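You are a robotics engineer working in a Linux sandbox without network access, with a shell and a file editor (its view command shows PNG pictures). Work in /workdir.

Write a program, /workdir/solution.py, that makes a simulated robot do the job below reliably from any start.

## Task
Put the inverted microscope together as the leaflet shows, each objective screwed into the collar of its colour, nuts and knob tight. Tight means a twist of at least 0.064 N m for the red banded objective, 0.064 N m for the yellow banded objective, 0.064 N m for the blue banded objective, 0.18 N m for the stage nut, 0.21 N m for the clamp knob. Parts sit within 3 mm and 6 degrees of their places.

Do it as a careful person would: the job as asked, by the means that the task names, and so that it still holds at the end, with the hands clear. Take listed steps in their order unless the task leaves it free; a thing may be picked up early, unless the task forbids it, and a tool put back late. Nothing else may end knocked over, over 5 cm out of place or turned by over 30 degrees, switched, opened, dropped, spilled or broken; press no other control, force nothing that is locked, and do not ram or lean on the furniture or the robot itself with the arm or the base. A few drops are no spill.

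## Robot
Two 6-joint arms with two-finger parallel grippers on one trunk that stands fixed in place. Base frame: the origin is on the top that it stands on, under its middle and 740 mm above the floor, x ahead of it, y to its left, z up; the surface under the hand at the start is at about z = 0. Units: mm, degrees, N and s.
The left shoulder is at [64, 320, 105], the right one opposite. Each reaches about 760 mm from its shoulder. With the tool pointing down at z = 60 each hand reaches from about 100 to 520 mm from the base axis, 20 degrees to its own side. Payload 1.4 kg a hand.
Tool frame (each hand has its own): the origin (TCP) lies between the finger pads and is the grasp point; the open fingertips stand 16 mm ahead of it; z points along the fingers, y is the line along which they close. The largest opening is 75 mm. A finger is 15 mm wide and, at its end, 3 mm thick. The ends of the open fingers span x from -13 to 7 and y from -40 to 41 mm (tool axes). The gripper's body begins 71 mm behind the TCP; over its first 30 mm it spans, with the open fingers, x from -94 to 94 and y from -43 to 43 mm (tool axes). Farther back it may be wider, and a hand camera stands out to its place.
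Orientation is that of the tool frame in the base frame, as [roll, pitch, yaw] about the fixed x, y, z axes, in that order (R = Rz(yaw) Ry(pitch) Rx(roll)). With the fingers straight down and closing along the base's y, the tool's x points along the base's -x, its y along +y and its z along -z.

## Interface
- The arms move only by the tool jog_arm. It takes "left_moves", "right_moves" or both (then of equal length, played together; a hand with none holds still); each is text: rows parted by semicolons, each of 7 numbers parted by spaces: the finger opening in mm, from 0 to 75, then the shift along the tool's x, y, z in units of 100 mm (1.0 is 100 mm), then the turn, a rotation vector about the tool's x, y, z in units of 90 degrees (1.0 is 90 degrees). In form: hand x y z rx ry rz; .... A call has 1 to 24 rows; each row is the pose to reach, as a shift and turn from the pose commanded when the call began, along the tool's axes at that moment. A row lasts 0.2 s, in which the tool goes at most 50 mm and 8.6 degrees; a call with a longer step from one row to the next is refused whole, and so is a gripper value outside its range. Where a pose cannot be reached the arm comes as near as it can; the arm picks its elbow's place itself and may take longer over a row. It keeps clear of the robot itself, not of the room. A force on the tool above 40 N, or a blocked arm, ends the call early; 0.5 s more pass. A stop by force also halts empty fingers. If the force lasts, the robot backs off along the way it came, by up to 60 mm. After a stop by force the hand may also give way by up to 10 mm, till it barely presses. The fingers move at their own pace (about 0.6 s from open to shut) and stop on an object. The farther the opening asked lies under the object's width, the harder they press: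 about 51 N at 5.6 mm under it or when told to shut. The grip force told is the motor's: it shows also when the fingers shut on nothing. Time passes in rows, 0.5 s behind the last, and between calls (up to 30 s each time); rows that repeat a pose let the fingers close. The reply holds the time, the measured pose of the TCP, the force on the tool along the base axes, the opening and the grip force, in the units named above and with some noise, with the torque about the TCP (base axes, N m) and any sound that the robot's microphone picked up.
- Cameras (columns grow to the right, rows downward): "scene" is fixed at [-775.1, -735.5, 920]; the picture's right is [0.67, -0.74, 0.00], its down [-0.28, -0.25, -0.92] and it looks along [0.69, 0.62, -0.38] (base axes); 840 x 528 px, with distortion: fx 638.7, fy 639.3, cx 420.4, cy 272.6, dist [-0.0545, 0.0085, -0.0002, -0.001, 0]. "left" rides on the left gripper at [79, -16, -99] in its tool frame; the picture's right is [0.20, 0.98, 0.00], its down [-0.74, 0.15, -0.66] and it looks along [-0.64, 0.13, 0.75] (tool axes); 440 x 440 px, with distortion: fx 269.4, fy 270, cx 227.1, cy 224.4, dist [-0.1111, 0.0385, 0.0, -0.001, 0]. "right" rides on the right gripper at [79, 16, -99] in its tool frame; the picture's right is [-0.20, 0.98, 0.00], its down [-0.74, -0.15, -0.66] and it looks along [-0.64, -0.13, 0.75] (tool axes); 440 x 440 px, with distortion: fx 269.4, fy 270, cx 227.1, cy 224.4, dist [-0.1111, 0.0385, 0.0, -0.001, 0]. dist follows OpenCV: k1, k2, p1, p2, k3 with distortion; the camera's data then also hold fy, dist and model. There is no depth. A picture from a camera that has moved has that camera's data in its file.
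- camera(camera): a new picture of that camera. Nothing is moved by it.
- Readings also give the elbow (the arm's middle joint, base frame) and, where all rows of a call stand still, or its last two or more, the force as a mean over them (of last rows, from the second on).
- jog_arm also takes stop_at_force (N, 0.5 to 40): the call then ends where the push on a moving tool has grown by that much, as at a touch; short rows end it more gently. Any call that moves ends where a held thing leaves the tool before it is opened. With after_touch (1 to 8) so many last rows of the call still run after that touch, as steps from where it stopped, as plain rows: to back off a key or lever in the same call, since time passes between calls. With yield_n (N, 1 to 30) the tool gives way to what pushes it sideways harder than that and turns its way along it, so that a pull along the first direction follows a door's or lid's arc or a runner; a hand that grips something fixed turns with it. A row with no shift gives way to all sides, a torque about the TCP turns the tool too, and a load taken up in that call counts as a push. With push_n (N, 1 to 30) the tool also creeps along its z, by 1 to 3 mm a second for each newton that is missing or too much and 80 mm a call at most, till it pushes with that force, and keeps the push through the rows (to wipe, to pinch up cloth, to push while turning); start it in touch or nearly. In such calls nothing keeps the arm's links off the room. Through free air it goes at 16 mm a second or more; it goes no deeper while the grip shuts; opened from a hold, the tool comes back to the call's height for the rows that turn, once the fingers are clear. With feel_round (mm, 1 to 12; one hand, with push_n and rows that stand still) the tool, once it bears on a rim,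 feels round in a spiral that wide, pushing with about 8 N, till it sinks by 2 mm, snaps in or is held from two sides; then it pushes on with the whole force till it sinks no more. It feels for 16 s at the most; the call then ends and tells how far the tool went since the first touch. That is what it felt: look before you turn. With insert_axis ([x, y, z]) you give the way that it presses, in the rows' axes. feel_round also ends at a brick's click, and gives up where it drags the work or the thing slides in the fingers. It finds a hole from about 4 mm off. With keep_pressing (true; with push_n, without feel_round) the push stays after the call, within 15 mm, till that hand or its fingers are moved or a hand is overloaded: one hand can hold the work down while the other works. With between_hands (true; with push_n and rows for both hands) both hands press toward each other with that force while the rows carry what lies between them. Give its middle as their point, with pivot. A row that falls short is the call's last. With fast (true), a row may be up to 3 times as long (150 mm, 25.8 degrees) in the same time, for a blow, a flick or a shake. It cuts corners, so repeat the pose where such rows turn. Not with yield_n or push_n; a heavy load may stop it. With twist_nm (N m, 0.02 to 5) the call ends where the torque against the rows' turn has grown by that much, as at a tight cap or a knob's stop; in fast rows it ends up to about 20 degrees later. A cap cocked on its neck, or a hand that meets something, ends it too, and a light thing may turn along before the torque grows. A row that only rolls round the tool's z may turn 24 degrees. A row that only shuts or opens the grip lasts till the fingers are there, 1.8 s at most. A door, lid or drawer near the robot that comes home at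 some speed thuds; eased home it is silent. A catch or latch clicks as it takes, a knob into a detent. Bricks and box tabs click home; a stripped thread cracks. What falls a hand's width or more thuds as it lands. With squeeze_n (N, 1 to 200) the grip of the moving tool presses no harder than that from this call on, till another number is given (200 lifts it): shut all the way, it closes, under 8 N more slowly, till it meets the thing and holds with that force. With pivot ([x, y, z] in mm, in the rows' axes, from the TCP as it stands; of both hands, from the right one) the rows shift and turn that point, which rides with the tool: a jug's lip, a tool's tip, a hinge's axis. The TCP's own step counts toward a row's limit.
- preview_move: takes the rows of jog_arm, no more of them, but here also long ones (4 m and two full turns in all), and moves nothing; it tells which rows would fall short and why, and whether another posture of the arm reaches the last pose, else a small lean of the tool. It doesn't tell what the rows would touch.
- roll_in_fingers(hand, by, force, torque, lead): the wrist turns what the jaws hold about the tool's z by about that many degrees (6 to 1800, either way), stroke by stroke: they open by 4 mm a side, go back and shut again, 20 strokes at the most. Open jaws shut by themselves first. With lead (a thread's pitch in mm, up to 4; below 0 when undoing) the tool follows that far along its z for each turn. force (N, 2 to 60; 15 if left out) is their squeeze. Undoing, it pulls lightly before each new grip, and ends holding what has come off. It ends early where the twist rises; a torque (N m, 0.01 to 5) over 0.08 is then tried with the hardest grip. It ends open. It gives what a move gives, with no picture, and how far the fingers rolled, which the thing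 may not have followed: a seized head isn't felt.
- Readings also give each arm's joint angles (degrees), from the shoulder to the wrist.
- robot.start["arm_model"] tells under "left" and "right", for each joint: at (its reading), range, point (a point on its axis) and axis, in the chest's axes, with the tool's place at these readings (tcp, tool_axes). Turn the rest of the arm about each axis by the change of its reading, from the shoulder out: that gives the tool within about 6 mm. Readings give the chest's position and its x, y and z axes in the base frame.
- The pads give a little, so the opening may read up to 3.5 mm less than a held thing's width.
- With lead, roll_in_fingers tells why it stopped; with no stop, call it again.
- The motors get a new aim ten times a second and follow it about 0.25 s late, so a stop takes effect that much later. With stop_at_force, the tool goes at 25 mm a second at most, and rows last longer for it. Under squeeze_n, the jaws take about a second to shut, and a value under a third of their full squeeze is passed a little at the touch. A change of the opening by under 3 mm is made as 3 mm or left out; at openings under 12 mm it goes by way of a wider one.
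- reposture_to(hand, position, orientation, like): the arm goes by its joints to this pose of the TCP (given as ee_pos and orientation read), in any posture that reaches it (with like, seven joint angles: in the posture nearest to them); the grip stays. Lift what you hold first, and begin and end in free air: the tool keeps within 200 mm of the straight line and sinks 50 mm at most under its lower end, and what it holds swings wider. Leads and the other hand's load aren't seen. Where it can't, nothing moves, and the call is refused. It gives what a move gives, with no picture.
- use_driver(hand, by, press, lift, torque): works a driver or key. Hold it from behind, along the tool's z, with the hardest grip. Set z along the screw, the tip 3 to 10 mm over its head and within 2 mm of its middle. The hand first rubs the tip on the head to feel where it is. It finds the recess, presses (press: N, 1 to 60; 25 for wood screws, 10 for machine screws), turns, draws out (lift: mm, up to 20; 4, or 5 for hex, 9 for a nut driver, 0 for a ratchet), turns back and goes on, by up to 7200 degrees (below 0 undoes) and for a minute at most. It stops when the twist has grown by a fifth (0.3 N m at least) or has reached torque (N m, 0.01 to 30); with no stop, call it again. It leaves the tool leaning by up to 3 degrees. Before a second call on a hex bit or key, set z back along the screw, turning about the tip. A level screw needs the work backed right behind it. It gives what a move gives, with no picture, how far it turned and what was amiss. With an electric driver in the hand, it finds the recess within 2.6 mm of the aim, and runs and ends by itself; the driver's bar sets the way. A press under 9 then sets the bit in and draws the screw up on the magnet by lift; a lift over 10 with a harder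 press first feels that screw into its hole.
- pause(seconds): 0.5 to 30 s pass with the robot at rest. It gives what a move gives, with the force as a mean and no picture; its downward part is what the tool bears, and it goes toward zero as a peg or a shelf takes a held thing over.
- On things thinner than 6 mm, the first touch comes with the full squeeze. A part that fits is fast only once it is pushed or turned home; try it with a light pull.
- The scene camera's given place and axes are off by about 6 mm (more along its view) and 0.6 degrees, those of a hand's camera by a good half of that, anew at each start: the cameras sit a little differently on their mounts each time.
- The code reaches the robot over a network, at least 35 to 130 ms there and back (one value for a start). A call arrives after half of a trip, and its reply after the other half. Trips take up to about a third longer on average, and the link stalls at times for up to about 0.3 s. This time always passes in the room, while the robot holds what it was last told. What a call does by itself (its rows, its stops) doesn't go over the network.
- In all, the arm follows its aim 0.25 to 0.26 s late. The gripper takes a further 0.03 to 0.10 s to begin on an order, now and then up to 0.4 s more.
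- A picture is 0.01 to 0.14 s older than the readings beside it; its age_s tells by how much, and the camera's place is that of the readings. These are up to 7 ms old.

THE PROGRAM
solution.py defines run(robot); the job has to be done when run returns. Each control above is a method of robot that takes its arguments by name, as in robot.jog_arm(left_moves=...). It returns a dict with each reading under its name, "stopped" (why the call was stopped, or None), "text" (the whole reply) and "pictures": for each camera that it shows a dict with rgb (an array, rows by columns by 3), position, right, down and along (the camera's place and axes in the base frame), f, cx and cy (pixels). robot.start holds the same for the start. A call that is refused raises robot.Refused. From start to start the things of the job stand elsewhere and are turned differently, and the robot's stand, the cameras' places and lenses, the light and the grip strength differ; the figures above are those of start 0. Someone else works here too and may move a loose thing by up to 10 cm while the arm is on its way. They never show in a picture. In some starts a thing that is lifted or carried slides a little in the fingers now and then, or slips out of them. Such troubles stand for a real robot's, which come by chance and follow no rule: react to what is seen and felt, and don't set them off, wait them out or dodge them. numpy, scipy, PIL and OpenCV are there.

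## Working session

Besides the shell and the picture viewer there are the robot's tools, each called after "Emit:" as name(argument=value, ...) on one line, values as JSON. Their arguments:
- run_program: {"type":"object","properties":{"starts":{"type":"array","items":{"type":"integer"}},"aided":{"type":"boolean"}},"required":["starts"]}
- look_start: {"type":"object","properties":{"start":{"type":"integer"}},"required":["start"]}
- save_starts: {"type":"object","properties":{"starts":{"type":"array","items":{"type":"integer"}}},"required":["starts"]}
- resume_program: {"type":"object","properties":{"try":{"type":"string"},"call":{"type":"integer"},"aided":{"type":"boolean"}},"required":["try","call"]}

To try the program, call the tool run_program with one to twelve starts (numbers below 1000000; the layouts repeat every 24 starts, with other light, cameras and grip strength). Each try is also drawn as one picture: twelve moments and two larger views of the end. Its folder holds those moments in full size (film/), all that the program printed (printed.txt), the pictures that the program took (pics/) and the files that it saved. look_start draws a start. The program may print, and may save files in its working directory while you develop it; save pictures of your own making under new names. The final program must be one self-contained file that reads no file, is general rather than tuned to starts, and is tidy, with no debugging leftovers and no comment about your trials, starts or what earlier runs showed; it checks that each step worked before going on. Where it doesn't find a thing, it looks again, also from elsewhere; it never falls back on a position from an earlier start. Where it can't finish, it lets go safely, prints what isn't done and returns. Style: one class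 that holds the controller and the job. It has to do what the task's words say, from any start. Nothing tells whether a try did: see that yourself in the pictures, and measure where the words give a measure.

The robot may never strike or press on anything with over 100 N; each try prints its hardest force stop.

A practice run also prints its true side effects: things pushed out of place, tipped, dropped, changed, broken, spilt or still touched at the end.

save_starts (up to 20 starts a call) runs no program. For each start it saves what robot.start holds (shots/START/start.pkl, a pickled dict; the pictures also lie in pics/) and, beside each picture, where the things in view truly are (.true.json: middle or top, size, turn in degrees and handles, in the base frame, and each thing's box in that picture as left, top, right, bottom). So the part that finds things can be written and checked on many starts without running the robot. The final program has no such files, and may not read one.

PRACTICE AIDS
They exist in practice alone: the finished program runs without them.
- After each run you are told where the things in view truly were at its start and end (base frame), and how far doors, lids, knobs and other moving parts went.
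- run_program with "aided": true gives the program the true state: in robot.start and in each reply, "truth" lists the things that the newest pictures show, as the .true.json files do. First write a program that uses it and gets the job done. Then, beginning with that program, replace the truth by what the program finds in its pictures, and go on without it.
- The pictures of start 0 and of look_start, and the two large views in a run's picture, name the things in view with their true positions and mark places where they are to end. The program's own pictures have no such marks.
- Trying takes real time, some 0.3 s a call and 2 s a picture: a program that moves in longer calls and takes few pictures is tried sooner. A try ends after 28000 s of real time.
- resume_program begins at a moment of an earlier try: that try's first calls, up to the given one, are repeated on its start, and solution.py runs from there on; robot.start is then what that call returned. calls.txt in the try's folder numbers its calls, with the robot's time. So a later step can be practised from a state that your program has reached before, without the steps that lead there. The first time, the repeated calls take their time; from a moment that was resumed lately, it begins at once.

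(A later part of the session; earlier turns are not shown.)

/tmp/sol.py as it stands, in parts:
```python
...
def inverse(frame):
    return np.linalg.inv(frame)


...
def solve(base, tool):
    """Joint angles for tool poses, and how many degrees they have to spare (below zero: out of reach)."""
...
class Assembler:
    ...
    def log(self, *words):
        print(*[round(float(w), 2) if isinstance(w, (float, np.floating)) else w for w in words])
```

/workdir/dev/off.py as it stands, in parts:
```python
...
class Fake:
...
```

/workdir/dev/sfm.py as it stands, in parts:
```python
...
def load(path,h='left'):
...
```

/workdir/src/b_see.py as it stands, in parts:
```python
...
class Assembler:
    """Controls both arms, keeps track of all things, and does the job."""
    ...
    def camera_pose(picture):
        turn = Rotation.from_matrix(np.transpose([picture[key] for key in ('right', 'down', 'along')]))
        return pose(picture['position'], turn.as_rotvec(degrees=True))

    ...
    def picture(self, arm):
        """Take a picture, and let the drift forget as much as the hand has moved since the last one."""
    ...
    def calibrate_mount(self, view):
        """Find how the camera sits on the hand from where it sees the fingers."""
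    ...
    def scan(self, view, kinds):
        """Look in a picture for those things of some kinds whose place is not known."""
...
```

```bash
cd /workdir && cat src/b_see.py && cat dev/off.py && cat dev/t3.py
```

```text
STOCK = {kind: 2 if kind in ('stage nut', 'eyepiece', 'eyecup') else 1 for kind in MODELS}
# Turn about its own axis after which a thing looks the same (0: any turn).
PERIOD = {'stand': 360, 'nosepiece': 360, 'lamp arm': 360, 'stage plate': 180, 'lamp pillar': 180}
ON_TABLE = (5, 5, .1, .1, .1, 5)
FOUND = .55


class Setback(Exception):
    """A step did not go as planned and has to be tried again."""


class Assembler:
    """Controls both arms, keeps track of all things, and does the job."""

    def __init__(self, robot):
        self.robot = robot
        self.state, self.cov = np.zeros(0), np.zeros((0, 0))
        self.things = [Record(kind=kind, frame=None, carrier=None, trust=0, slots=self.new_slots(ON_TABLE))
                       for kind, count in STOCK.items() for _ in range(count)]
        self.arms = [self.new_arm(name) for name in ('left', 'right')]
        self.note(robot.start)

    # ------------------------------------------------------------ the filter

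    def new_slots(self, spread):
        start = len(self.state)
        self.state, self.cov = np.pad(self.state, (0, len(spread))), np.pad(self.cov, (0, len(spread)))
        slots = np.arange(start, len(self.state))
        self.cov[slots, slots] = np.square(spread)
        return slots

    def new_arm(self, name):
        start = self.robot.start
        foot = np.add(start['arm_model'][name]['point'][0], start['chest position'])
        read = self.read_pose(start, name)
        return Record(name=name, base=pose((*foot[:2], 0)), slots=self.new_slots(ARM_SPREAD), aim=read, last_look=read,
                      mount=inverse(read) @ self.camera_pose(start['pictures'][name]), opening=75., table=None)

    @staticmethod
    def read_pose(reply, name):
        turn = Rotation.from_euler('xyz', reply[name + '_orientation'], degrees=True)
        return pose(reply[name + '_ee_pos'], turn.as_rotvec(degrees=True))

    @staticmethod
    def camera_pose(picture):
        turn = Rotation.from_matrix(np.transpose([picture[key] for key in ('right', 'down', 'along')]))
        return pose(picture['position'], turn.as_rotvec(degrees=True))

    def note(self, reply):
        for arm in self.arms:
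            arm.read, arm.gap = self.read_pose(reply, arm.name), reply[arm.name + '_finger_gap']
            arm.force, arm.torque = (np.array(reply[arm.name + key]) for key in ('_contact_force', '_wrist_torque'))

    def tool(self, arm, state=None):
        """Where a hand truly is."""
        state = self.state if state is None else state
        return chain(arm.base, solve(arm.base, arm.read)[0], state[..., arm.slots])[-1]

    def camera(self, arm, state=None):
        state = self.state if state is None else state
        return self.tool(arm, state) @ arm.mount @ twist(state[..., arm.slots[MOUNT]])

    def place_of(self, thing, state=None):
        """Where a thing truly is. It rests on the table, in a hand or on the stand."""
        state = self.state if state is None else state
        own = thing.frame @ twist(state[thing.slots])
        if thing.carrier is None:
            return own
        return (self.tool if self.is_arm(thing.carrier) else self.place_of)(thing.carrier, state) @ own

    def is_arm(self, carrier):
        return any(carrier is arm for arm in self.arms)

    def put(self, thing, frame, spread, carrier=None):
        """Start a thing's estimate afresh, at a pose in its carrier."""
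        thing.frame, thing.carrier = frame, carrier
        self.state[thing.slots] = self.cov[thing.slots] = self.cov[:, thing.slots] = 0
        self.cov[thing.slots, thing.slots] = np.square(spread)

    def motions(self, state):
        """For each hand, camera and thing: the world motion that each entry of the state gives it."""
        found = {}
        for arm in self.arms:
            nudged = np.tile(state, (len(arm.slots), 1))
            nudged[np.arange(len(arm.slots)), arm.slots] += .01
            for key, locate in ((id(arm), self.tool), (arm.name, self.camera)):
                here, found[key] = locate(arm, state), np.zeros((6, len(state)))
                found[key][:, arm.slots] = screws(here) @ untwist(inverse(here) @ locate(arm, nudged)).T / .01
        for thing in sorted(self.known(), key=lambda thing: thing.carrier is not None):
            found[id(thing)] = found.get(id(thing.carrier), np.zeros((6, len(state)))).copy()
            found[id(thing)][:, thing.slots] = screws(self.place_of(thing, state))
        return found

    def known(self, kind=None):
        return [thing for thing in self.things if thing.frame is not None and kind in (None, thing.kind)]

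    # ------------------------------------------------------------ seeing

    def picture(self, arm):
        """Take a picture, and let the drift forget as much as the hand has moved since the last one."""
        shot = self.robot.camera(camera=arm.name)['pictures'][arm.name]
        arm.read = self.camera_pose(shot) @ inverse(arm.mount)
        moved, arm.last_look = untwist(inverse(arm.last_look) @ arm.read), arm.read
        keep, slots = np.exp(-.05 - norm(moved[:3]) / 120 - norm(moved[3:]) / 30), arm.slots[DRIFT]
        self.state[slots] *= keep
        self.cov[slots] *= keep
        self.cov[:, slots] *= keep
        self.cov[slots, slots] += (1 - keep ** 2) * ARM_SPREAD[DRIFT] ** 2
        image = cv2.GaussianBlur(np.asarray(shot['rgb'], np.float32), (0, 0), .6)
        noise = np.median(norm(image[:200, 2:] - image[:200, :-2]))
        view = Record(arm=arm, image=image, grain=max(.6 * noise, .008 * np.median(image[:200])), maps={},
                      lens=np.array([[shot['f'], 0, shot['cx']], [0, shot['fy'], shot['cy']], [0, 0, 1]]),
                      distortion=np.array(shot['dist'], float))
        rows, columns = image.shape[:2]
        pixels = grid(np.arange(2, rows, 4), np.arange(2, columns, 4))[:, ::-1]
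        rays, camera = rays_of(view, pixels), self.camera(arm)
        owner = cast(self.scene(arm, self.state), rays)[2]
        hand = ((owner >= 0) & (owner < 3)).reshape(-1, len(range(2, columns, 4))).astype(np.uint8)
        view.open = cv2.dilate(cv2.resize(hand, (columns, rows), interpolation=cv2.INTER_NEAREST), np.ones((7, 7))) == 0
        bare = pixels[(owner < 0) & self.in_work_area(self.on_level(camera, rays, 0)) & view.open[pixels[:, 1], pixels[:, 0]]]
        if len(bare) > 1500 or arm.table is None:
            arm.table = np.median(hues(image)[bare[:, 1], bare[:, 0]], 0)
        view.table = arm.table
        return view

    @staticmethod
    def on_level(camera, rays, height):
        """Where rays from a camera meet a level plane."""
        rays = rays @ camera[:3, :3].T
        return camera[:3, 3] + rays * ((height - camera[2, 3]) / np.minimum(rays[:, 2], -1e-3))[:, None]

    def in_work_area(self, points):
        reach = np.array([norm(points[..., :2] - arm.base[:2, 3]) for arm in self.arms])
        return (reach.min(0) < 720) & (reach.min(0) > 90) & (norm(points[..., :2]) > 70) & (points[..., 0] > -50)

    def scene(self, arm, state):
        """Models and poses in a hand's camera: its fingers, its palm, then all known things."""
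        seen_from = inverse(self.camera(arm, state))
        tool = seen_from @ self.tool(arm, state)
        hand = [(finger, tool @ shift(Y, side * arm.gap / 2)) for finger, side in zip(FINGERS, (1, -1))] + [(PALM, tool)]
        return hand + [(MODELS[thing.kind], seen_from @ self.place_of(thing, state)) for thing in self.known()]

    def match(self, view, things, reaches=(3, 2.5, 2, 2), fingers=False, guess=None):
        """Fit the state to a picture's edges, without yet believing it.

        `guess` maps points in the camera to where a coarse search has found them.
        """
        arm, state = view.arm, self.state.copy()
        owners = [arm] * 3 + self.known()
        subjects = [i for i, owner in enumerate(owners) if any(owner is thing for thing in things) or i < 2 * fingers]
        motions, cov = self.motions(state), self.cov
        for stage, reach in enumerate([None] * (guess is not None) + list(reaches)):
            scene, camera = self.scene(arm, state), self.camera(arm, state)
            if stage % 2 == 0 or stage == 1 and guess is not None:
                edges = trace(view, scene, subjects)
                if not len(edges.curve):
                    return Record(state=self.state, cov=self.cov, quality={}, extent={}, surprise=0, agreed=0, expected=0)
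                room = elbow_room(edges)
            frames = np.array([frame for _, frame in scene])
            point = carry(frames[edges.owner], edges.local[:, None])[:, 0]
            pixel = project(view, point)
            if reach is None:
                offset = ((project(view, carry(guess, point)) - pixel) * edges.normal).sum(1)
                clear, weight = 0 * offset, .2
            else:
                offset, clear = measure(view, edges, pixel, reach, room if reach <= 3 else None)
                weight = clear * (room.min(1) > 2.2) / (1 + (offset / (.25 * reach)) ** 2) / (.17 * reach) ** 2
            weight = weight * np.minimum(1, 5 / np.bincount(edges.curve)[edges.curve])
            slope = np.stack([((project(view, point + .01 * axis) - pixel) * edges.normal).sum(1) / .01
                              for axis in (X, Y, Z)], -1) @ camera[:3, :3].T
            rows = np.c_[slope, np.cross(carry(camera, point), slope)]
            information, pull = np.zeros_like(self.cov), np.zeros_like(state)
            for index in np.unique(edges.owner):
                mine, motion = edges.owner == index, motions[id(owners[index])] - motions[arm.name]
                weighted = rows[mine].T * weight[mine]
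                information += motion.T @ (weighted @ rows[mine]) @ motion
                pull += motion.T @ (weighted @ (offset[mine] + rows[mine] @ (motion @ (state - self.state))))
            gain = np.linalg.inv(np.eye(len(state)) + information @ self.cov)
            cov = self.cov @ gain
            state, surprise = self.state + cov @ pull, (gain @ pull) @ cov @ pull
        plain = edges.sides[:, 0] == edges.sides[:, 1]
        count = np.where(plain, .3, 1) * np.where(room.min(1) > 2.2, 1, .2)
        agreed = np.bincount(edges.owner, count * (clear > .2) * (abs(offset) < .9), len(owners))
        extent = np.bincount(edges.owner, count, len(owners))
        return Record(state=state, cov=(cov + cov.T) / 2, surprise=surprise, agreed=agreed.sum(), expected=extent.sum(),
                      quality={id(owners[i]): agreed[i] / (extent[i] + 1) for i in subjects},
                      extent={id(owners[i]): extent[i] for i in subjects})

    def believe(self, fit):
        self.state, self.cov = fit.state, fit.cov

    def search(self, view, kind, count=3):
        """The likeliest poses of a kind of thing standing on the table, best first, with their ratings."""
        body, camera, period = MODELS[kind], self.camera(view.arm), PERIOD.get(kind, 0)
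        slack = 2 if body.radius < 80 else 4 if body.radius < 150 else 5
        rows, columns = view.open.shape
        pixels = grid(np.arange(0, columns, slack), np.arange(0, rows, slack))
        points = self.on_level(camera, rays_of(view, pixels), body.centre[2])
        distance = norm(points - camera[:3, 3])
        pixel_size = body.radius * view.lens[0, 0] / distance
        keep = self.in_work_area(points) & (distance < 650) & (pixel_size < 330)
        for thing in self.known():
            keep &= self.distance_to([thing], points) > 0
        materials = np.r_[body.cones[:, 10], body.quads[:, 12]]
        key = CREAM if CREAM in materials else int(materials.max() if kind.count('objective') == 0 else materials[3])
        if key != STEEL:
            present = (likeness(view, slack)[key] < .6) | ~view.open
            keep &= cv2.distanceTransform(present.astype(np.uint8), cv2.DIST_L2, 3)[pixels[:, 1], pixels[:, 0]] < .5 * pixel_size
        cells, found = (pixels // (22 * slack)) @ [1, 100], []
        for cell in np.unique(cells[keep]):
            spots = points[keep & (cells == cell)]
            size = pixel_size[keep & (cells == cell)].mean()
            turns = np.arange(0, 30, np.clip(130 * slack / size, 5, 15)) if period else np.zeros(1)
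            for yaw in np.arange(0, period or 1, 30):
                frames = pose(spots[:, None], (yaw + turns)[:, None] * Z).reshape(-1, 4, 4) @ pose(-body.centre)
                middle = pose(spots.mean(0), (yaw + turns.mean()) * Z) @ pose(-body.centre)
                edges = trace(view, [(body, inverse(camera) @ middle)], [0], max(3, size / 7), slack + 1, False)
                edges = subset(edges, slice(None, None, len(edges.curve) // 70 + 1))
                rating = rate(view, edges, inverse(camera) @ frames, slack)
                found.append((rating.max(), frames[rating.argmax()]))
        best = []
        for rating, frame in sorted(found, key=lambda item: -item[0]):
            change = [untwist(inverse(other) @ frame) for _, other in best]
            if len(best) < count and all(norm(c[:3]) > .4 * body.radius or period and abs(c[5]) > 25 for c in change):
                best.append((rating, frame))
        return best

    def distance_to(self, things, points):
        """Signed distance from points to the nearest solid of some things, up to 80 mm."""
        flat = points.reshape(-1, 3)
        nearest = np.full(len(flat), 80.)
        for thing in things:
            body = MODELS[thing.kind]
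            local = carry(inverse(self.place_of(thing)), flat)
            near = np.flatnonzero(((local - body.centre) ** 2).sum(1) < (body.radius + 80) ** 2)
            for solid in body.solids if len(near) else ():
                beyond = abs(carry(solid[:12].reshape(3, 4), local[near]))
                if not solid[13]:
                    beyond = np.c_[norm(beyond[:, :2]), np.full(len(near), -1e3), beyond[:, 2]]
                beyond -= solid[12:]
                nearest[near] = np.minimum(nearest[near], norm(np.maximum(beyond, 0)) + np.minimum(beyond.max(1), 0))
        return nearest.reshape(points.shape[:-1])

    def calibrate_mount(self, view):
        """Find how the camera sits on the hand from where it sees the fingers."""
        view = Record(**{**vars(view), 'open': view.open | True})
        edges = trace(view, self.scene(view.arm, self.state)[:3], (0, 1), aside=3)
        edges.local = edges.point
        moves = pose(grid(*[np.arange(-9, 9.1, 1.5)] * 3))
        fits = [self.match(view, [], (4, 3, 2, 2), True, moves[i]) for i in np.argsort(-rate(view, edges, moves, 2))[:4]]
        best = max(fits, key=lambda fit: fit.agreed)
        self.believe(best)
        return best.agreed / best.expected

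    def appraise(self, view, thing, state):
        """How well a thing's edges and colours agree with a picture, and how much of it should be in sight."""
        scene = self.scene(view.arm, state)
        index = 3 + [other is thing for other in self.known()].index(True)
        edges = trace(view, scene, [index], 3)
        return (rate(view, edges, scene[index][1][None], 1)[0] if len(edges.curve) else 0), len(edges.curve)

    def try_out(self, view, thing, frame):
        """Fit a thing on the table from a rough pose, and return how convincing it looks there."""
        body, seen_from = MODELS[thing.kind], inverse(self.camera(view.arm))
        step = norm(carry(seen_from @ frame, [body.centre]))[0] / view.lens[0, 0] * max(1, body.radius / 60)
        span = np.arange(-4, 5)
        moves = grid(span * step, span * step, span * 1.5 if thing.kind in PERIOD else [0])
        frames = frame @ pose(body.centre) @ pose(moves * [1, 1, 0], moves * Z) @ pose(-body.centre)
        edges = trace(view, [(body, seen_from @ frame)], [0], 5, 3, False)
        self.put(thing, frames[rate(view, edges, seen_from @ frames, 2).argmax()], ON_TABLE)
        fit = self.match(view, [thing], (4, 3, 2, 2) if body.radius < 150 else (8, 7, 6, 5, 4, 3, 2, 2))
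        rating = self.appraise(view, thing, fit.state)[0]
        return np.sqrt(rating * fit.quality.get(id(thing), 0)), fit

    def scan(self, view, kinds):
        """Look in a picture for those things of some kinds whose place is not known."""
        def missing(kind):
            return next((thing for thing in self.things if thing.kind == kind and thing.frame is None), None)

        finds = []
        for kind in filter(missing, kinds):
            thing = missing(kind)
            for rating, frame in self.search(view, kind):
                if rating > .2:
                    merit = self.try_out(view, thing, frame)[0]
                    finds.append((merit, kind, thing.frame, rating))
                    thing.frame = None
        for merit, kind, frame, rating in sorted(finds, key=lambda find: -find[0]):
            thing = missing(kind)
            self.log('cand', kind, merit, rating, untwist(frame)[[0, 1, 5]])
            if merit > FOUND and thing and self.distance_to(self.known(), carry(frame, [MODELS[kind].centre]))[0] > 5:
                self.believe(self.try_out(view, thing, frame)[1])
                thing.trust = merit

    def look(self, arm):
        """Take a picture and update everything in it. Things that are plainly not where they were are forgotten."""
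        view = self.picture(arm)
        things = self.known()
        fit = self.fit_scene(view, things)
        doubted = [thing for thing in things if fit.quality.get(id(thing), 0) < .35 and fit.extent.get(id(thing))]
        extent, quality = fit.extent, fit.quality
        if doubted:
            fit = self.fit_scene(view, [thing for thing in things if not any(thing is other for other in doubted)])
        self.believe(fit)
        view.fit, view.extent, view.quality = fit, extent, quality
        return view

    def fit_scene(self, view, things):
        """Match a picture; if the camera's pose is uncertain, search its turn first."""
        arm, resting = view.arm, [thing for thing in things if not self.is_arm(thing.carrier)]
        fit = self.match(view, things) if things else None
        camera, turning = self.camera(arm), np.linalg.solve(screws(self.camera(arm)), self.motions(self.state)[arm.name])
        spread = np.sqrt(np.diag(turning @ self.cov @ turning.T))
        doubt = norm(spread[3:5]) + norm(spread[:2]) / 5
        if resting and (doubt > .6 or fit.agreed < .5 * fit.expected):
            scene = self.scene(arm, self.state)
            edges = trace(view, scene, [3 + i for i, thing in enumerate(self.known()) if any(thing is r for r in resting)], 7, 4)
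            edges = subset(edges, slice(None, None, len(edges.curve) // 200 + 1))
            edges.local = edges.point
            span = np.arange(-1, 1.01, .6 / min(max(2.5 * doubt, 2.4), 10.2)) * min(max(2.5 * doubt, 2.4), 10.2)
            turns = grid(span, span, np.arange(-int(spread[5] * 1.5), int(spread[5] * 1.5) + 1) * 1.5)
            rating = rate(view, edges, pose(turn=turns), 3) if len(edges.curve) else np.zeros(len(turns))
            for _ in range(3):
                best = turns[rating.argmax()]
                other = self.match(view, things, (7, 6, 5, 4, 3, 2, 2), guess=pose(turn=best))
                fit = max(fit, other, key=lambda fit: fit.agreed - fit.surprise / 2)
                rating[norm(turns - best) < 1.6] = 0
        return fit or Record(state=self.state, cov=self.cov, quality={}, extent={}, surprise=0, agreed=0, expected=0)

    def log(self, *words):
        print(*[round(float(w), 2) if isinstance(w, (float, np.floating)) else w for w in words])
import sys,pickle,time,os
import numpy as np
np.set_printoptions(precision=2,suppress=True,linewidth=180)
for f in sorted(os.listdir('/workdir/src')):
    if f[0] in 'abcd' and f.endswith('.py'): SRC=globals().get('SRC','')+open('/workdir/src/'+f).read()
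open('/tmp/sol.py','w').write(SRC); sys.path.insert(0,'/tmp')
from sol import *
import sol
def overlay(A,view,scale=2,gain=1.3,extra=(),state=None,box=(0,0,440,400),text=''):
    im=cv2.resize((np.clip(view.image/255*gain,0,1)**.8*255).astype('uint8'),None,fx=scale,fy=scale,interpolation=cv2.INTER_CUBIC)
    st=A.state if state is None else state
    sc=A.scene(view.arm,st)+[(MODELS[k],inverse(A.camera(view.arm,st))@T) for k,T in extra]
    e=trace(view,sc,range(len(sc)),3)
    for u,o in zip((e.pixel+.5)*scale-.5,e.owner): cv2.circle(im,(int(u[0]*16),int(u[1]*16)),12,(255,0,255) if o<len(sc)-len(extra) else (255,255,0),-1,cv2.LINE_AA,4)
    im=np.ascontiguousarray(im[int(box[1]*scale):int(box[3]*scale),int(box[0]*scale):int(box[2]*scale)][::-1,::-1]); cv2.putText(im,text,(3,14),0,.5,(255,255,0)); return im
def save(name,ims,cols=2):
    h=max(i.shape[0] for i in ims); w=max(i.shape[1] for i in ims); M=np.zeros((h*((len(ims)+cols-1)//cols),w*cols,3),'uint8')
    for k,i in enumerate(ims): M[h*(k//cols):h*(k//cols)+i.shape[0],w*(k%cols):w*(k%cols)+i.shape[1]]=i
    cv2.imwrite(name,M[:,:,::-1])
class Fake:
    def __init__(s,start): s.start=start; s.next=start
    def camera(s,camera): return s.next
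from off import *
X6=pickle.load(open('dev/fing.pkl','rb'))[1]
for s in range(20):
  R=Fake(pickle.load(open(f'shots/{s}/start.pkl','rb'))); A=Assembler(R)
  for k,arm in enumerate(A.arms):
    t=time.time(); v=A.picture(arm); q=A.calibrate_mount(v); print(s,round(q,2),arm.mount[:3,:3]@A.state[arm.slots[MOUNT]][:3]+arm.mount[:3,3]-[79.1,-16.3+32.6*k,-99.4]-X6[2*s+k,:3],round(time.time()-t,2),end='   ')
  print()
l=pickle.load(open('runs/004_start0/log.pkl','rb'))+pickle.load(open('runs/005_start0/log.pkl','rb')); P=[o for t,c,o in l if 'left' in o.get('pictures',{})]
R=Fake(l[0][2]); A=Assembler(R); arm=A.arms[0]; A.calibrate_mount(A.picture(arm))
ims=[]
for i in (13,14,15,16,18,20,22,24,28):
    R.next=P[i]; v=A.picture(arm); t=time.time(); c=A.search(v,'stand'); print(i,time.time()-t,[(round(r,2),untwist(T)[[0,1,5]]) for r,T in c])
    ims.append(overlay(A,v,1.4,extra=[('stand',c[0][1])] if c else []))
save('v/a.png',ims,3)
```

```bash
cd /workdir && cat solution.py && cat dev/data0.py && ls runs/005_start0 runs/005_start0/pics | head -50 && cat start0/pics/000_scene.json | head -50
```

```text
import numpy as np
from scipy.spatial.transform import Rotation as Rot
def _rot(ax,deg):
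    a=np.radians(deg); K=np.array([[0,-ax[2],ax[1]],[ax[2],0,-ax[0]],[-ax[1],ax[0],0]])
    return np.eye(3)+np.sin(a)*K+(1-np.cos(a))*K@K
class Arm:
    def __init__(s,m,chest=(0,0,105)):
        k=[0,1,3,4,5,6]
        s.at=np.array(m['at'])[k]; s.rng=np.array(m['range'])[k]
        s.pt=np.array(m['point'])[k]+chest; ax=np.array(m['axis'])[k]; s.ax=ax/np.linalg.norm(ax,axis=1)[:,None]
        s.tcp=np.array(m['tcp'])+chest; u,_,v=np.linalg.svd(np.array(m['tool_axes']).T); s.R=u@v
    def fk(s,q,full=False):
        R=np.eye(3); t=np.zeros(3); P=[];A=[]
        for i in range(6):
            P.append(R@s.pt[i]+t); A.append(R@s.ax[i])
            Q=_rot(s.ax[i],q[i]-s.at[i]); t=t+R@(s.pt[i]-Q@s.pt[i]); R=R@Q
        if full: return R@s.R,R@s.tcp+t,np.array(P),np.array(A)
        return R@s.R,R@s.tcp+t
    def ik(s,R,p,q=None):
        q=s.at.copy() if q is None else np.array(q,float)
        for _ in range(60):
            Q,x,P,A=s.fk(q,True)
            e=np.r_[p-x,200*Rot.from_matrix(R@Q.T).as_rotvec()]
            if np.linalg.norm(e)<.02: break
            J=np.vstack([np.cross(A,x-P).T,200*A.T])
            d=np.degrees(np.linalg.solve(J.T@J+25*np.eye(6),J.T@e)); d*=min(1,20/np.abs(d).max())
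            q=np.clip(q+d,s.rng[:,0],s.rng[:,1])
        return q,np.linalg.norm(e)
import numpy as np, cv2, pickle, time, os
from scipy.spatial.transform import Rotation as Rot
np.set_printoptions(precision=1, suppress=True, linewidth=160)
def eul(o): return Rot.from_euler('xyz', o, degrees=True).as_matrix()
def rz(a): return Rot.from_euler('z', a, degrees=True).as_matrix()
def ry(a): return Rot.from_euler('y', a, degrees=True).as_matrix()
def rx(a): return Rot.from_euler('x', a, degrees=True).as_matrix()
def rv(R): return Rot.from_matrix(R).as_rotvec(degrees=True)
def vr(v): return Rot.from_rotvec(v, degrees=True).as_matrix()
DOWN=np.diag([-1.,1,-1])
class B:
    def __init__(s, robot):
        s.r=robot; s.last=robot.start; s.log=[]
        s.cmd={h:s.pose(h) for h in ('left','right')}
        s.gap={h:75. for h in ('left','right')}
        s.arm={h:Arm(robot.start['arm_model'][h]) for h in s.cmd}
        s.keep(robot.start,'start')
    def keep(s,o,tag):
        if 't' in o: s.last=o
        s.log.append((tag,{h:(s.cmd[h][0].copy(),s.cmd[h][1].copy()) for h in s.cmd},o))
    def q(s,h): return np.array(s.last[h+'_joint angles'])[[0,1,3,4,5,6]]
    def pose(s,h): return eul(s.last[h+'_orientation']), np.array(s.last[h+'_ee_pos'],float)
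    def move(s,h,R=None,p=None,gap=None,step=40,ang=8,hold=0,joint=False,**kw):
        R0,p0=s.cmd[h]
        R=R0 if R is None else R; p=p0 if p is None else np.array(p,float)
        if gap is not None: s.gap[h]=gap
        w=rv(R0.T@R); n=max(1,int(np.ceil(max(np.linalg.norm(p-p0)/step,np.linalg.norm(w)/ang))))
        way=[(R0@vr(w*i/n),p0+(p-p0)*i/n) for i in range(1,n+1)]
        if joint:
            A=s.arm[h]; q0=A.ik(R0,p0,s.q(h))[0]; q1=A.ik(R,p,[A.at[0]*0+np.degrees(np.arctan2(p[1]-A.pt[0][1],p[0]-60))*A.ax[0][2],20,80,60,90,0])[0]
            for n in range(1,99):
                way=[A.fk(q0+(q1-q0)*i/n) for i in range(0,n+1)]
                if all(np.linalg.norm(a[1]-b[1])<step and np.linalg.norm(rv(a[0].T@b[0]))<ang for a,b in zip(way,way[1:])): break
            way=way[1:]
        way=way+[way[-1]]*hold
        while way:
            part,way=way[:24],way[24:]
            Ra,pa=s.cmd[h]
            rows=';'.join(' '.join('%.5f'%x for x in [s.gap[h],*(Ra.T@(q-pa)/100),*(rv(Ra.T@Q)/90)]) for Q,q in part)
            o=s.r.jog_arm(**{h+'_moves':rows},**kw)
            s.cmd[h]=part[-1]; s.keep(o,'move')
            ex=[x for x in o['text'].split('\n') if not any(x.startswith(k) for k in ('left_','right_','t:','chest','left joints','right joints'))]
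            if ex: print('  TEXT',ex)
            if o['stopped'] or 'out of reach' in o['text']:
                print('STOPPED',o['stopped']); s.cmd[h]=s.pose(h); break
        Rm,pm=s.pose(h)
        print(h,'t',o['t'],'cmd',p,'err',pm-p,'rot',rv(Rm@R.T),'F',o[h+'_contact_force'],'gap',o[h+'_finger_gap'],'q',o[h+'_joint angles'])
        return o
    def pic(s,c,tag='pic'):
        o=s.r.camera(camera=c); s.keep(o,tag); return o['pictures'][c]
    def save(s):
        pickle.dump(s.log,open('log.pkl','wb'))

    def go(s,h,p,tilt,yaw=0,side=0,az=None,pic=True,**kw):
        if az is None: az=yaw
        R=rz(az)@ry(-tilt)@rx(side)@rz(yaw-az)@DOWN
        A=s.arm[h]; q,e=A.ik(R,np.array(p,float),[np.degrees(np.arctan2(p[1]-A.pt[0][1],p[0]-60))*A.ax[0][2],20,80,60,90,0])
        if e>1: print('skip',p,tilt,yaw,q); return
        s.move(h,R,p,joint=True,**kw)
        if pic: s.pic(h)
def run(robot):
    b=B(robot); h='left'; go=b.go
    go(h,[150,520,200],20,60,pic=False)
    go(h,[300,300,220],20,0)
    go(h,[300,200,220],20,-45)
    go(h,[330,200,165],0,-60)
    go(h,[380,130,200],20,-40)
    go(h,[400,110,90],10,-40)
    go(h,[380,90,70],0,-20)
    go(h,[450,60,70],10,-50)
    go(h,[480,0,70],30,-50)
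    go(h,[470,-60,80],40,-70)
    go(h,[470,-90,70],35,-45)
    go(h,[400,110,110],20,-40,pic=False)
    go(h,[300,90,120],35,-60)
    go(h,[300,90,200],35,-60)
    go(h,[320,30,240],25,-60)
    go(h,[330,-20,240],25,-40)
    go(h,[250,100,240],25,-60,pic=False)
    go(h,[210,60,150],0,-60)
    go(h,[200,0,130],0,-90)
    go(h,[200,0,100],0,-30)
    go(h,[200,-110,70],10,-70)
    go(h,[180,-100,50],35,-70)
    go(h,[200,-140,50],10,-50)
    go(h,[280,-130,70],25,-20)
    go(h,[330,-130,60],35,-20)
    go(h,[200,-100,100],20,-60,pic=False)
    go(h,[200,50,150],10,-60,pic=False)
    go(h,[250,100,200],20,-60,pic=False)
    go(h,[300,260,150],0,0,pic=False)
    go(h,[330,270,100],0,0,pic=False)
    for g in (75,60,45,30,15,0,30,75):
        b.move(h,gap=g,hold=4); b.pic(h)
    R,p=b.cmd[h]
    for ax in range(3):
        for d in (.5,1,1.5,2,3,4,6,5,4,3,2,1,0,-1,-2,0):
            b.move(h,R,p+np.eye(3)[ax]*d)
    b.save()
from sfm3 import *
from fitd import *
from stand1 import mkviews, stand
xc=pickle.load(open('dev/cal0.pkl','rb'))
def addrun(path):
    l,U=load(path)
    for v in U:
        R=v['Rc']@Mr.T; u,_,w=np.linalg.svd(R); R=u@w; v['q']=A.ik(R,v['pc']-R@Mp,v['q'])[0]
    return U
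def campose(q,x=xc):
    g=grav(q); R,p=A.fk(q+x[:6]+g*x[6:12]+np.tanh(g/.05)*x[18:24])
    return frame(p,R)@twist(np.r_[x[15:18],x[12:15]])@frame(Mp,Mr)
V5=addrun('runs/005_start0/log.pkl')
VV=V[:37]+V5[1:23]; W=mkviews(VV); CC=[campose(v['q']) for v in VV]
TR=dict(nose=(195,531,-90),plate=(195,22,-100),ring=(379,525,0),dish=(370,-114,0),pillar=(320,-25,-54),arm=(468,-80,-101),cond=(492,531,0),filt=(197,-142,0),lamp=(477,617,0),
 eye=(267,634,0),cup=(380,619,0),eye2=(536,681,0),cup2=(424,692,0),red=(107,511,0),yellow=(216,670,0),blue=(284,570,0),nut=(357,46,0),nut2=(445,33,0),knob=(318,690,0))
def crops(name,z,r,n=4,size=260,items=None,cams=CC,pos=None):
    P=np.array([*(TR[name][:2] if pos is None else pos),z]); L=[]
    for i,(w,c) in enumerate(zip(W,cams)):
        pc=apply(inv(c),P); uv=w.project(pc); rp=r*270/np.linalg.norm(pc)*1.15
        if pc[2]>20 and w.inside(uv+rp*.6*np.array([[1,0],[-1,0],[0,1],[0,-1]])).all(): L.append((np.linalg.norm(pc),i,uv,rp))
    L.sort(key=lambda a:a[0]); out=[]
    for d,i,uv,rp in L[:n]:
        s=size/(2*rp); M=np.array([[-s,0,size/2+uv[0]*s],[0,-s,size/2+uv[1]*s]])
        im=cv2.warpAffine((np.clip(W[i].rgb/255*1.35,0,1)**.7*255).astype('uint8'),M,(size,size),flags=cv2.INTER_CUBIC)
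        if items:
            it=[(sh,inv(cams[i])@T) for sh,T in items]
            for j,(sh,T) in enumerate(it):
                for u in W[i].visible(sh,T,it[:j]+it[j+1:],px=2.5)[3]@M[:,:2].T+M[:,2]: cv2.circle(im,(int(u[0]*16),int(u[1]*16)),14,(255,0,255),-1,cv2.LINE_AA,4)
        cv2.putText(im,f'{name} {i}',(2,12),0,.4,(255,255,0)); out.append(im)
    return out+[np.zeros((size,size,3),'uint8')]*(n-len(out))
if __name__=='__main__':
    ims=[]
    for nm,z,r in [('red',16,22),('blue',22,28),('eye',27,33),('cup',10,25),('cond',24,33),('lamp',25,38),('ring',9,36),('knob',7,24),('nut',7,18),('filt',7,22),('dish',7,24),('pillar',160,32)]: ims+=crops(nm,z,r,3)
    save('v/a.png',ims,6)
runs/005_start0:
calls.txt
film
film.png
log.pkl
pics
printed.txt
solution.py

runs/005_start0/pics:
000_left.json
000_left.png
000_right.json
000_right.png
000_scene.json
000_scene.png
003_left.json
003_left.png
006_left.json
006_left.png
008_left.json
008_left.png
010_left.json
010_left.png
012_left.json
012_left.png
015_left.json
015_left.png
017_left.json
017_left.png
019_left.json
019_left.png
021_left.json
021_left.png
024_left.json
024_left.png
027_left.json
027_left.png
029_left.json
029_left.png
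032_left.json
032_left.png
034_left.json
034_left.png
038_left.json
038_left.png
040_left.json
040_left.png
042_left.json
042_left.png
{"position": [-775.1, -735.5, 920.0], "right": [0.6684, -0.7438, 0.0], "down": [-0.2828, -0.2542, -0.9249], "along": [0.6879, 0.6182, -0.3803], "f": 638.7, "cx": 420.4, "cy": 272.6, "fy": 639.3, "dist": [-0.0545, 0.0085, -0.0002, -0.001, 0], "model": "radial", "age_s": 0.025}
```

View /workdir/start0/pics/000_scene.png

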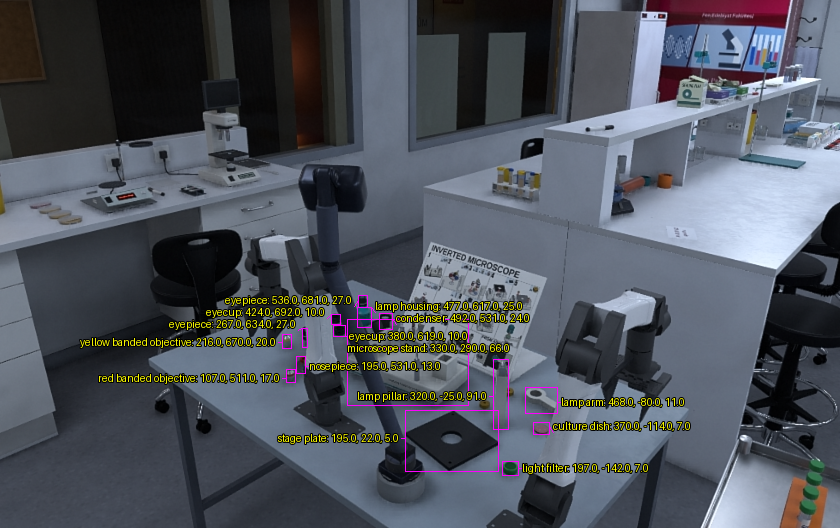

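```bash
cd /workdir && ls v runs/003_start0/pics shots/1 shots/1/pics && cat shots/1/pics/000_scene.true.json | head -c 3000; python3 -c "
import pickle
s=pickle.load(open('shots/1/start.pkl','rb'))
print(s.keys()); print(s['text'][:3000])
"
```

```text
runs/003_start0/pics:
000_left.json
000_left.png
000_right.json
000_right.png
000_scene.json
000_scene.png
002_left.json
002_left.png
004_left.json
004_left.png
007_left.json
007_left.png
009_left.json
009_left.png
011_left.json
011_left.png
013_left.json
013_left.png
016_left.json
016_left.png
018_left.json
018_left.png
020_left.json
020_left.png
021_scene.json
021_scene.png

shots/1:
pics
start.pkl

shots/1/pics:
000_left.json
000_left.png
000_left.true.json
000_right.json
000_right.png
000_right.true.json
000_scene.json
000_scene.png
000_scene.true.json

v:
a.png
b.png
c.png
d.png
m.png
s0.png
s1.png
s2.png
s3.png
{"time_s": 0.0, "things": [{"name": "microscope stand", "centre": [336.0, 305.0, 66.0], "size": [298.0, 178.0, 132.0], "yaw": -79.0, "tilt": 0, "foot_top_z": [0.0, 132.0], "box": [383, 301, 482, 380]}, {"name": "nosepiece", "centre": [139.0, 532.0, 13.0], "size": [86.0, 86.0, 25.0], "yaw": -116.0, "tilt": 0, "foot_top_z": [0.0, 25.0], "box": [320, 340, 341, 359]}, {"name": "stage plate", "centre": [223.0, 2.0, 5.0], "size": [160.0, 150.0, 10.0], "yaw": -76.0, "tilt": 0, "foot_top_z": [0.0, 10.0], "box": [446, 390, 524, 452]}, {"name": "dish ring", "centre": [330.0, 556.0, 9.0], "size": [58.0, 58.0, 17.0], "yaw": -88.0, "tilt": 0, "foot_top_z": [0.0, 17.0]}, {"name": "culture dish", "centre": [313.0, -176.0, 7.0], "size": [35.0, 35.0, 13.0], "yaw": -77.0, "tilt": 0, "foot_top_z": [0.0, 13.0], "box": [556, 426, 570, 440]}, {"name": "lamp pillar", "centre": [368.0, -62.0, 91.0], "size": [26.0, 32.0, 181.0], "yaw":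 -91.0, "tilt": 0, "foot_top_z": [0.0, 181.0], "box": [528, 350, 550, 408]}, {"name": "lamp arm", "centre": [450.0, -73.0, 11.0], "size": [156.0, 52.0, 22.0], "yaw": -84.0, "tilt": 0, "foot_top_z": [0.0, 22.0], "box": [528, 372, 584, 404]}, {"name": "condenser", "centre": [445.0, 525.0, 24.0], "size": [40.0, 40.0, 48.0], "yaw": -90.0, "tilt": 0, "foot_top_z": [0.0, 48.0], "box": [397, 297, 408, 309]}, {"name": "light filter", "centre": [93.0, -78.0, 7.0], "size": [32.0, 32.0, 14.0], "yaw": -92.0, "tilt": 0, "foot_top_z": [0.0, 14.0], "box": [475, 459, 489, 473]}, {"name": "lamp housing", "centre": [447.0, 596.0, 25.0], "size": [50.0, 50.0, 50.0], "yaw": -104.0, "tilt": 0, "foot_top_z": [0.0, 50.0], "box": [382, 289, 396, 308]}, {"name": "eyepiece", "centre": [234.0, 592.0, 27.0], "size": [30.0, 30.0, 54.0], "yaw": -98.0, "tilt": 0, "foot_top_z": [0.0, 54.0]}, {"name": "eyecup", "centre": [303.0, 633.0, 10.0], "size": [38.0, 38.0, 20.0], "yaw": -117.0, "tilt": 0, "foot_top_z": [0.0, 20.0]}, {"name": "eyepiece", "centre": [535.0, 581.0, 27.0], "size": [30.0, 30.0, 54.0], "yaw": -86.0, "tilt": 0, "foot_top_z": [0.0, 54.0], "box": [404, 281, 412, 297]}, {"name": "eyecup", "centre": [386.0, 727.0, 10.0], "size": [38.0, 38.0, 20.0], "yaw": -119.0, "tilt": 0, "foot_top_z": [0.0, 20.0]}, {"name": "red banded objective", "centre": [250.0, 499.0, 17.0], "size": [22.0, 22.0, 33.0], "yaw": -114.0, "tilt": 0, "foot_top_z": [0.0, 33.0], "box": [363, 330, 370, 340]}, {"name": "yellow banded objective", "centre": [150.0, 633.0, 20.0], "size": [22.0, 22.0, 39.0], "yaw": -118.0, "tilt": 0, "foot_top_z": [0.0, 39.0], "box": [313, 326, 321, 337]}]}dict_keys(['stopped', 'text', 't', 'left_ee_pos', 'left_orientation', 'left_contact_force', 'left_wrist_torque', 'left_finger_gap', 'left_gripper_force',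 'left_joint angles', 'left_elbow', 'right_ee_pos', 'right_orientation', 'right_contact_force', 'right_wrist_torque', 'right_finger_gap', 'right_gripper_force', 'right_joint angles', 'right_elbow', 'chest position', 'chest axes', 'pictures', 'arm_model'])
t: 0.0
left_ee_pos: [87.4, 642.4, 132.0]
left_orientation: [179.6, 0.1, -179.8]
left_contact_force: [-0.5, 0.1, 0.7]
left_wrist_torque: [0.02, -0.03, 0.0]
left_finger_gap: 75.0
left_gripper_force: 0.1
left_joint angles: [-78.2, 16.8, 0.0, 83.6, 79.1, 90.0, -78.1]
left_elbow: [80.0, 394.0, 357.9]
right_ee_pos: [399.1, -297.4, 131.0]
right_orientation: [179.8, 0.3, 179.6]
right_contact_force: [-0.6, -0.8, 0.2]
right_wrist_torque: [0.01, -0.01, 0.0]
right_finger_gap: 75.0
right_gripper_force: 0.0
right_joint angles: [0.3, 24.9, 0.0, 72.7, 82.0, 89.8, 0.6]
right_elbow: [191.0, -299.0, 345.1]
chest position: [-0.0, -0.2, 105.0]
chest axes: [[1.0, 0.0, 0.0], [0.0, 1.0, 0.0], [0.0, 0.0, 1.0]]
```

```bash
cd /workdir && python3 -c "
import cv2,numpy as np
ims=[cv2.imread(f'runs/003_start0/pics/{n}_left.png') for n in ('004','007','009','011','013','016')]
ims=[cv2.resize(i,None,fx=1.5,fy=1.5,interpolation=cv2.INTER_CUBIC)[::-1,::-1] for i in ims]
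cv2.imwrite('v/a.png',np.vstack([np.hstack(ims[:3]),np.hstack(ims[3:])]))
"
```

```text
(no output)
```

View /workdir/v/a.png

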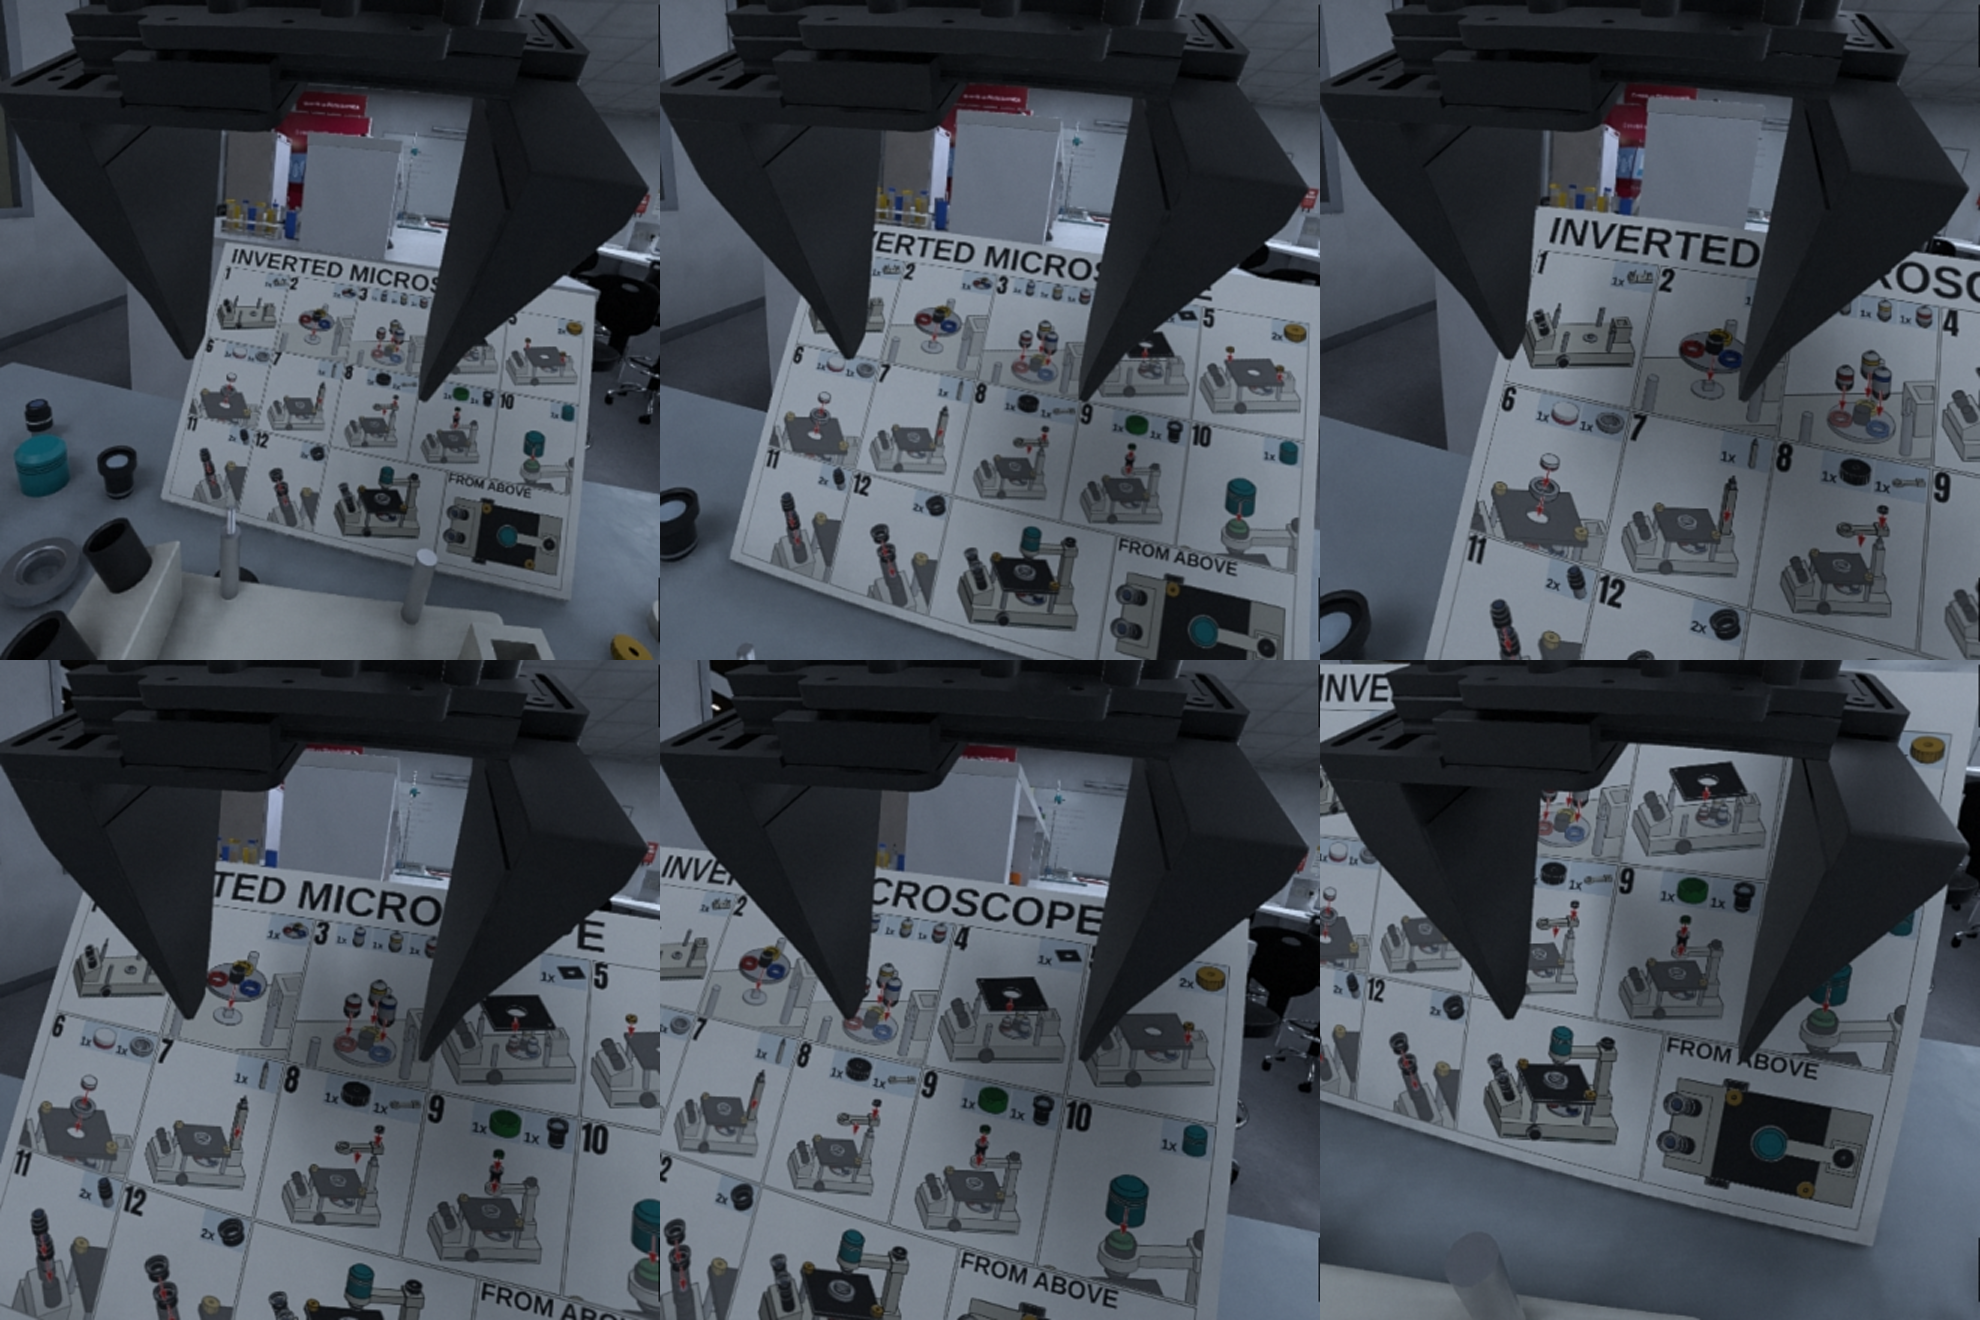

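```bash
cd /workdir && cat > dev/t5.py <<'E'
from off import *
l=pickle.load(open('runs/004_start0/log.pkl','rb')); P=[o for t,c,o in l if 'left' in o.get('pictures',{})]
l5=pickle.load(open('runs/005_start0/log.pkl','rb')); P5=[o for t,c,o in l5 if 'left' in o.get('pictures',{})]
R=Fake(l[0][2]); A=Assembler(R); arm=A.arms[0]; A.calibrate_mount(A.picture(arm))
for i,o in enumerate(P[:37]+P5[1:23]):
    T=A.camera_pose(o['pictures']['left'])@inverse(arm.mount); print(i,T[:3,3].round(),solve(arm.base,T)[0].round(), end=' | ' if i%2==0 else '\n')
R.next=P[14]; v=A.picture(arm); t=time.time(); A.scan(v,['stand']); print(time.time()-t)
E
PYTHONPATH=dev python3 dev/t5.py
```

```text
Traceback (most recent call last):
  File "/workdir/dev/t5.py", line 1, in <module>
    from off import *
  File "/workdir/dev/off.py", line 7, in <module>
    from sol import *
  File "/tmp/sol.py", line 10, in <module>
    import cv2
ModuleNotFoundError: No module named 'cv2'
```

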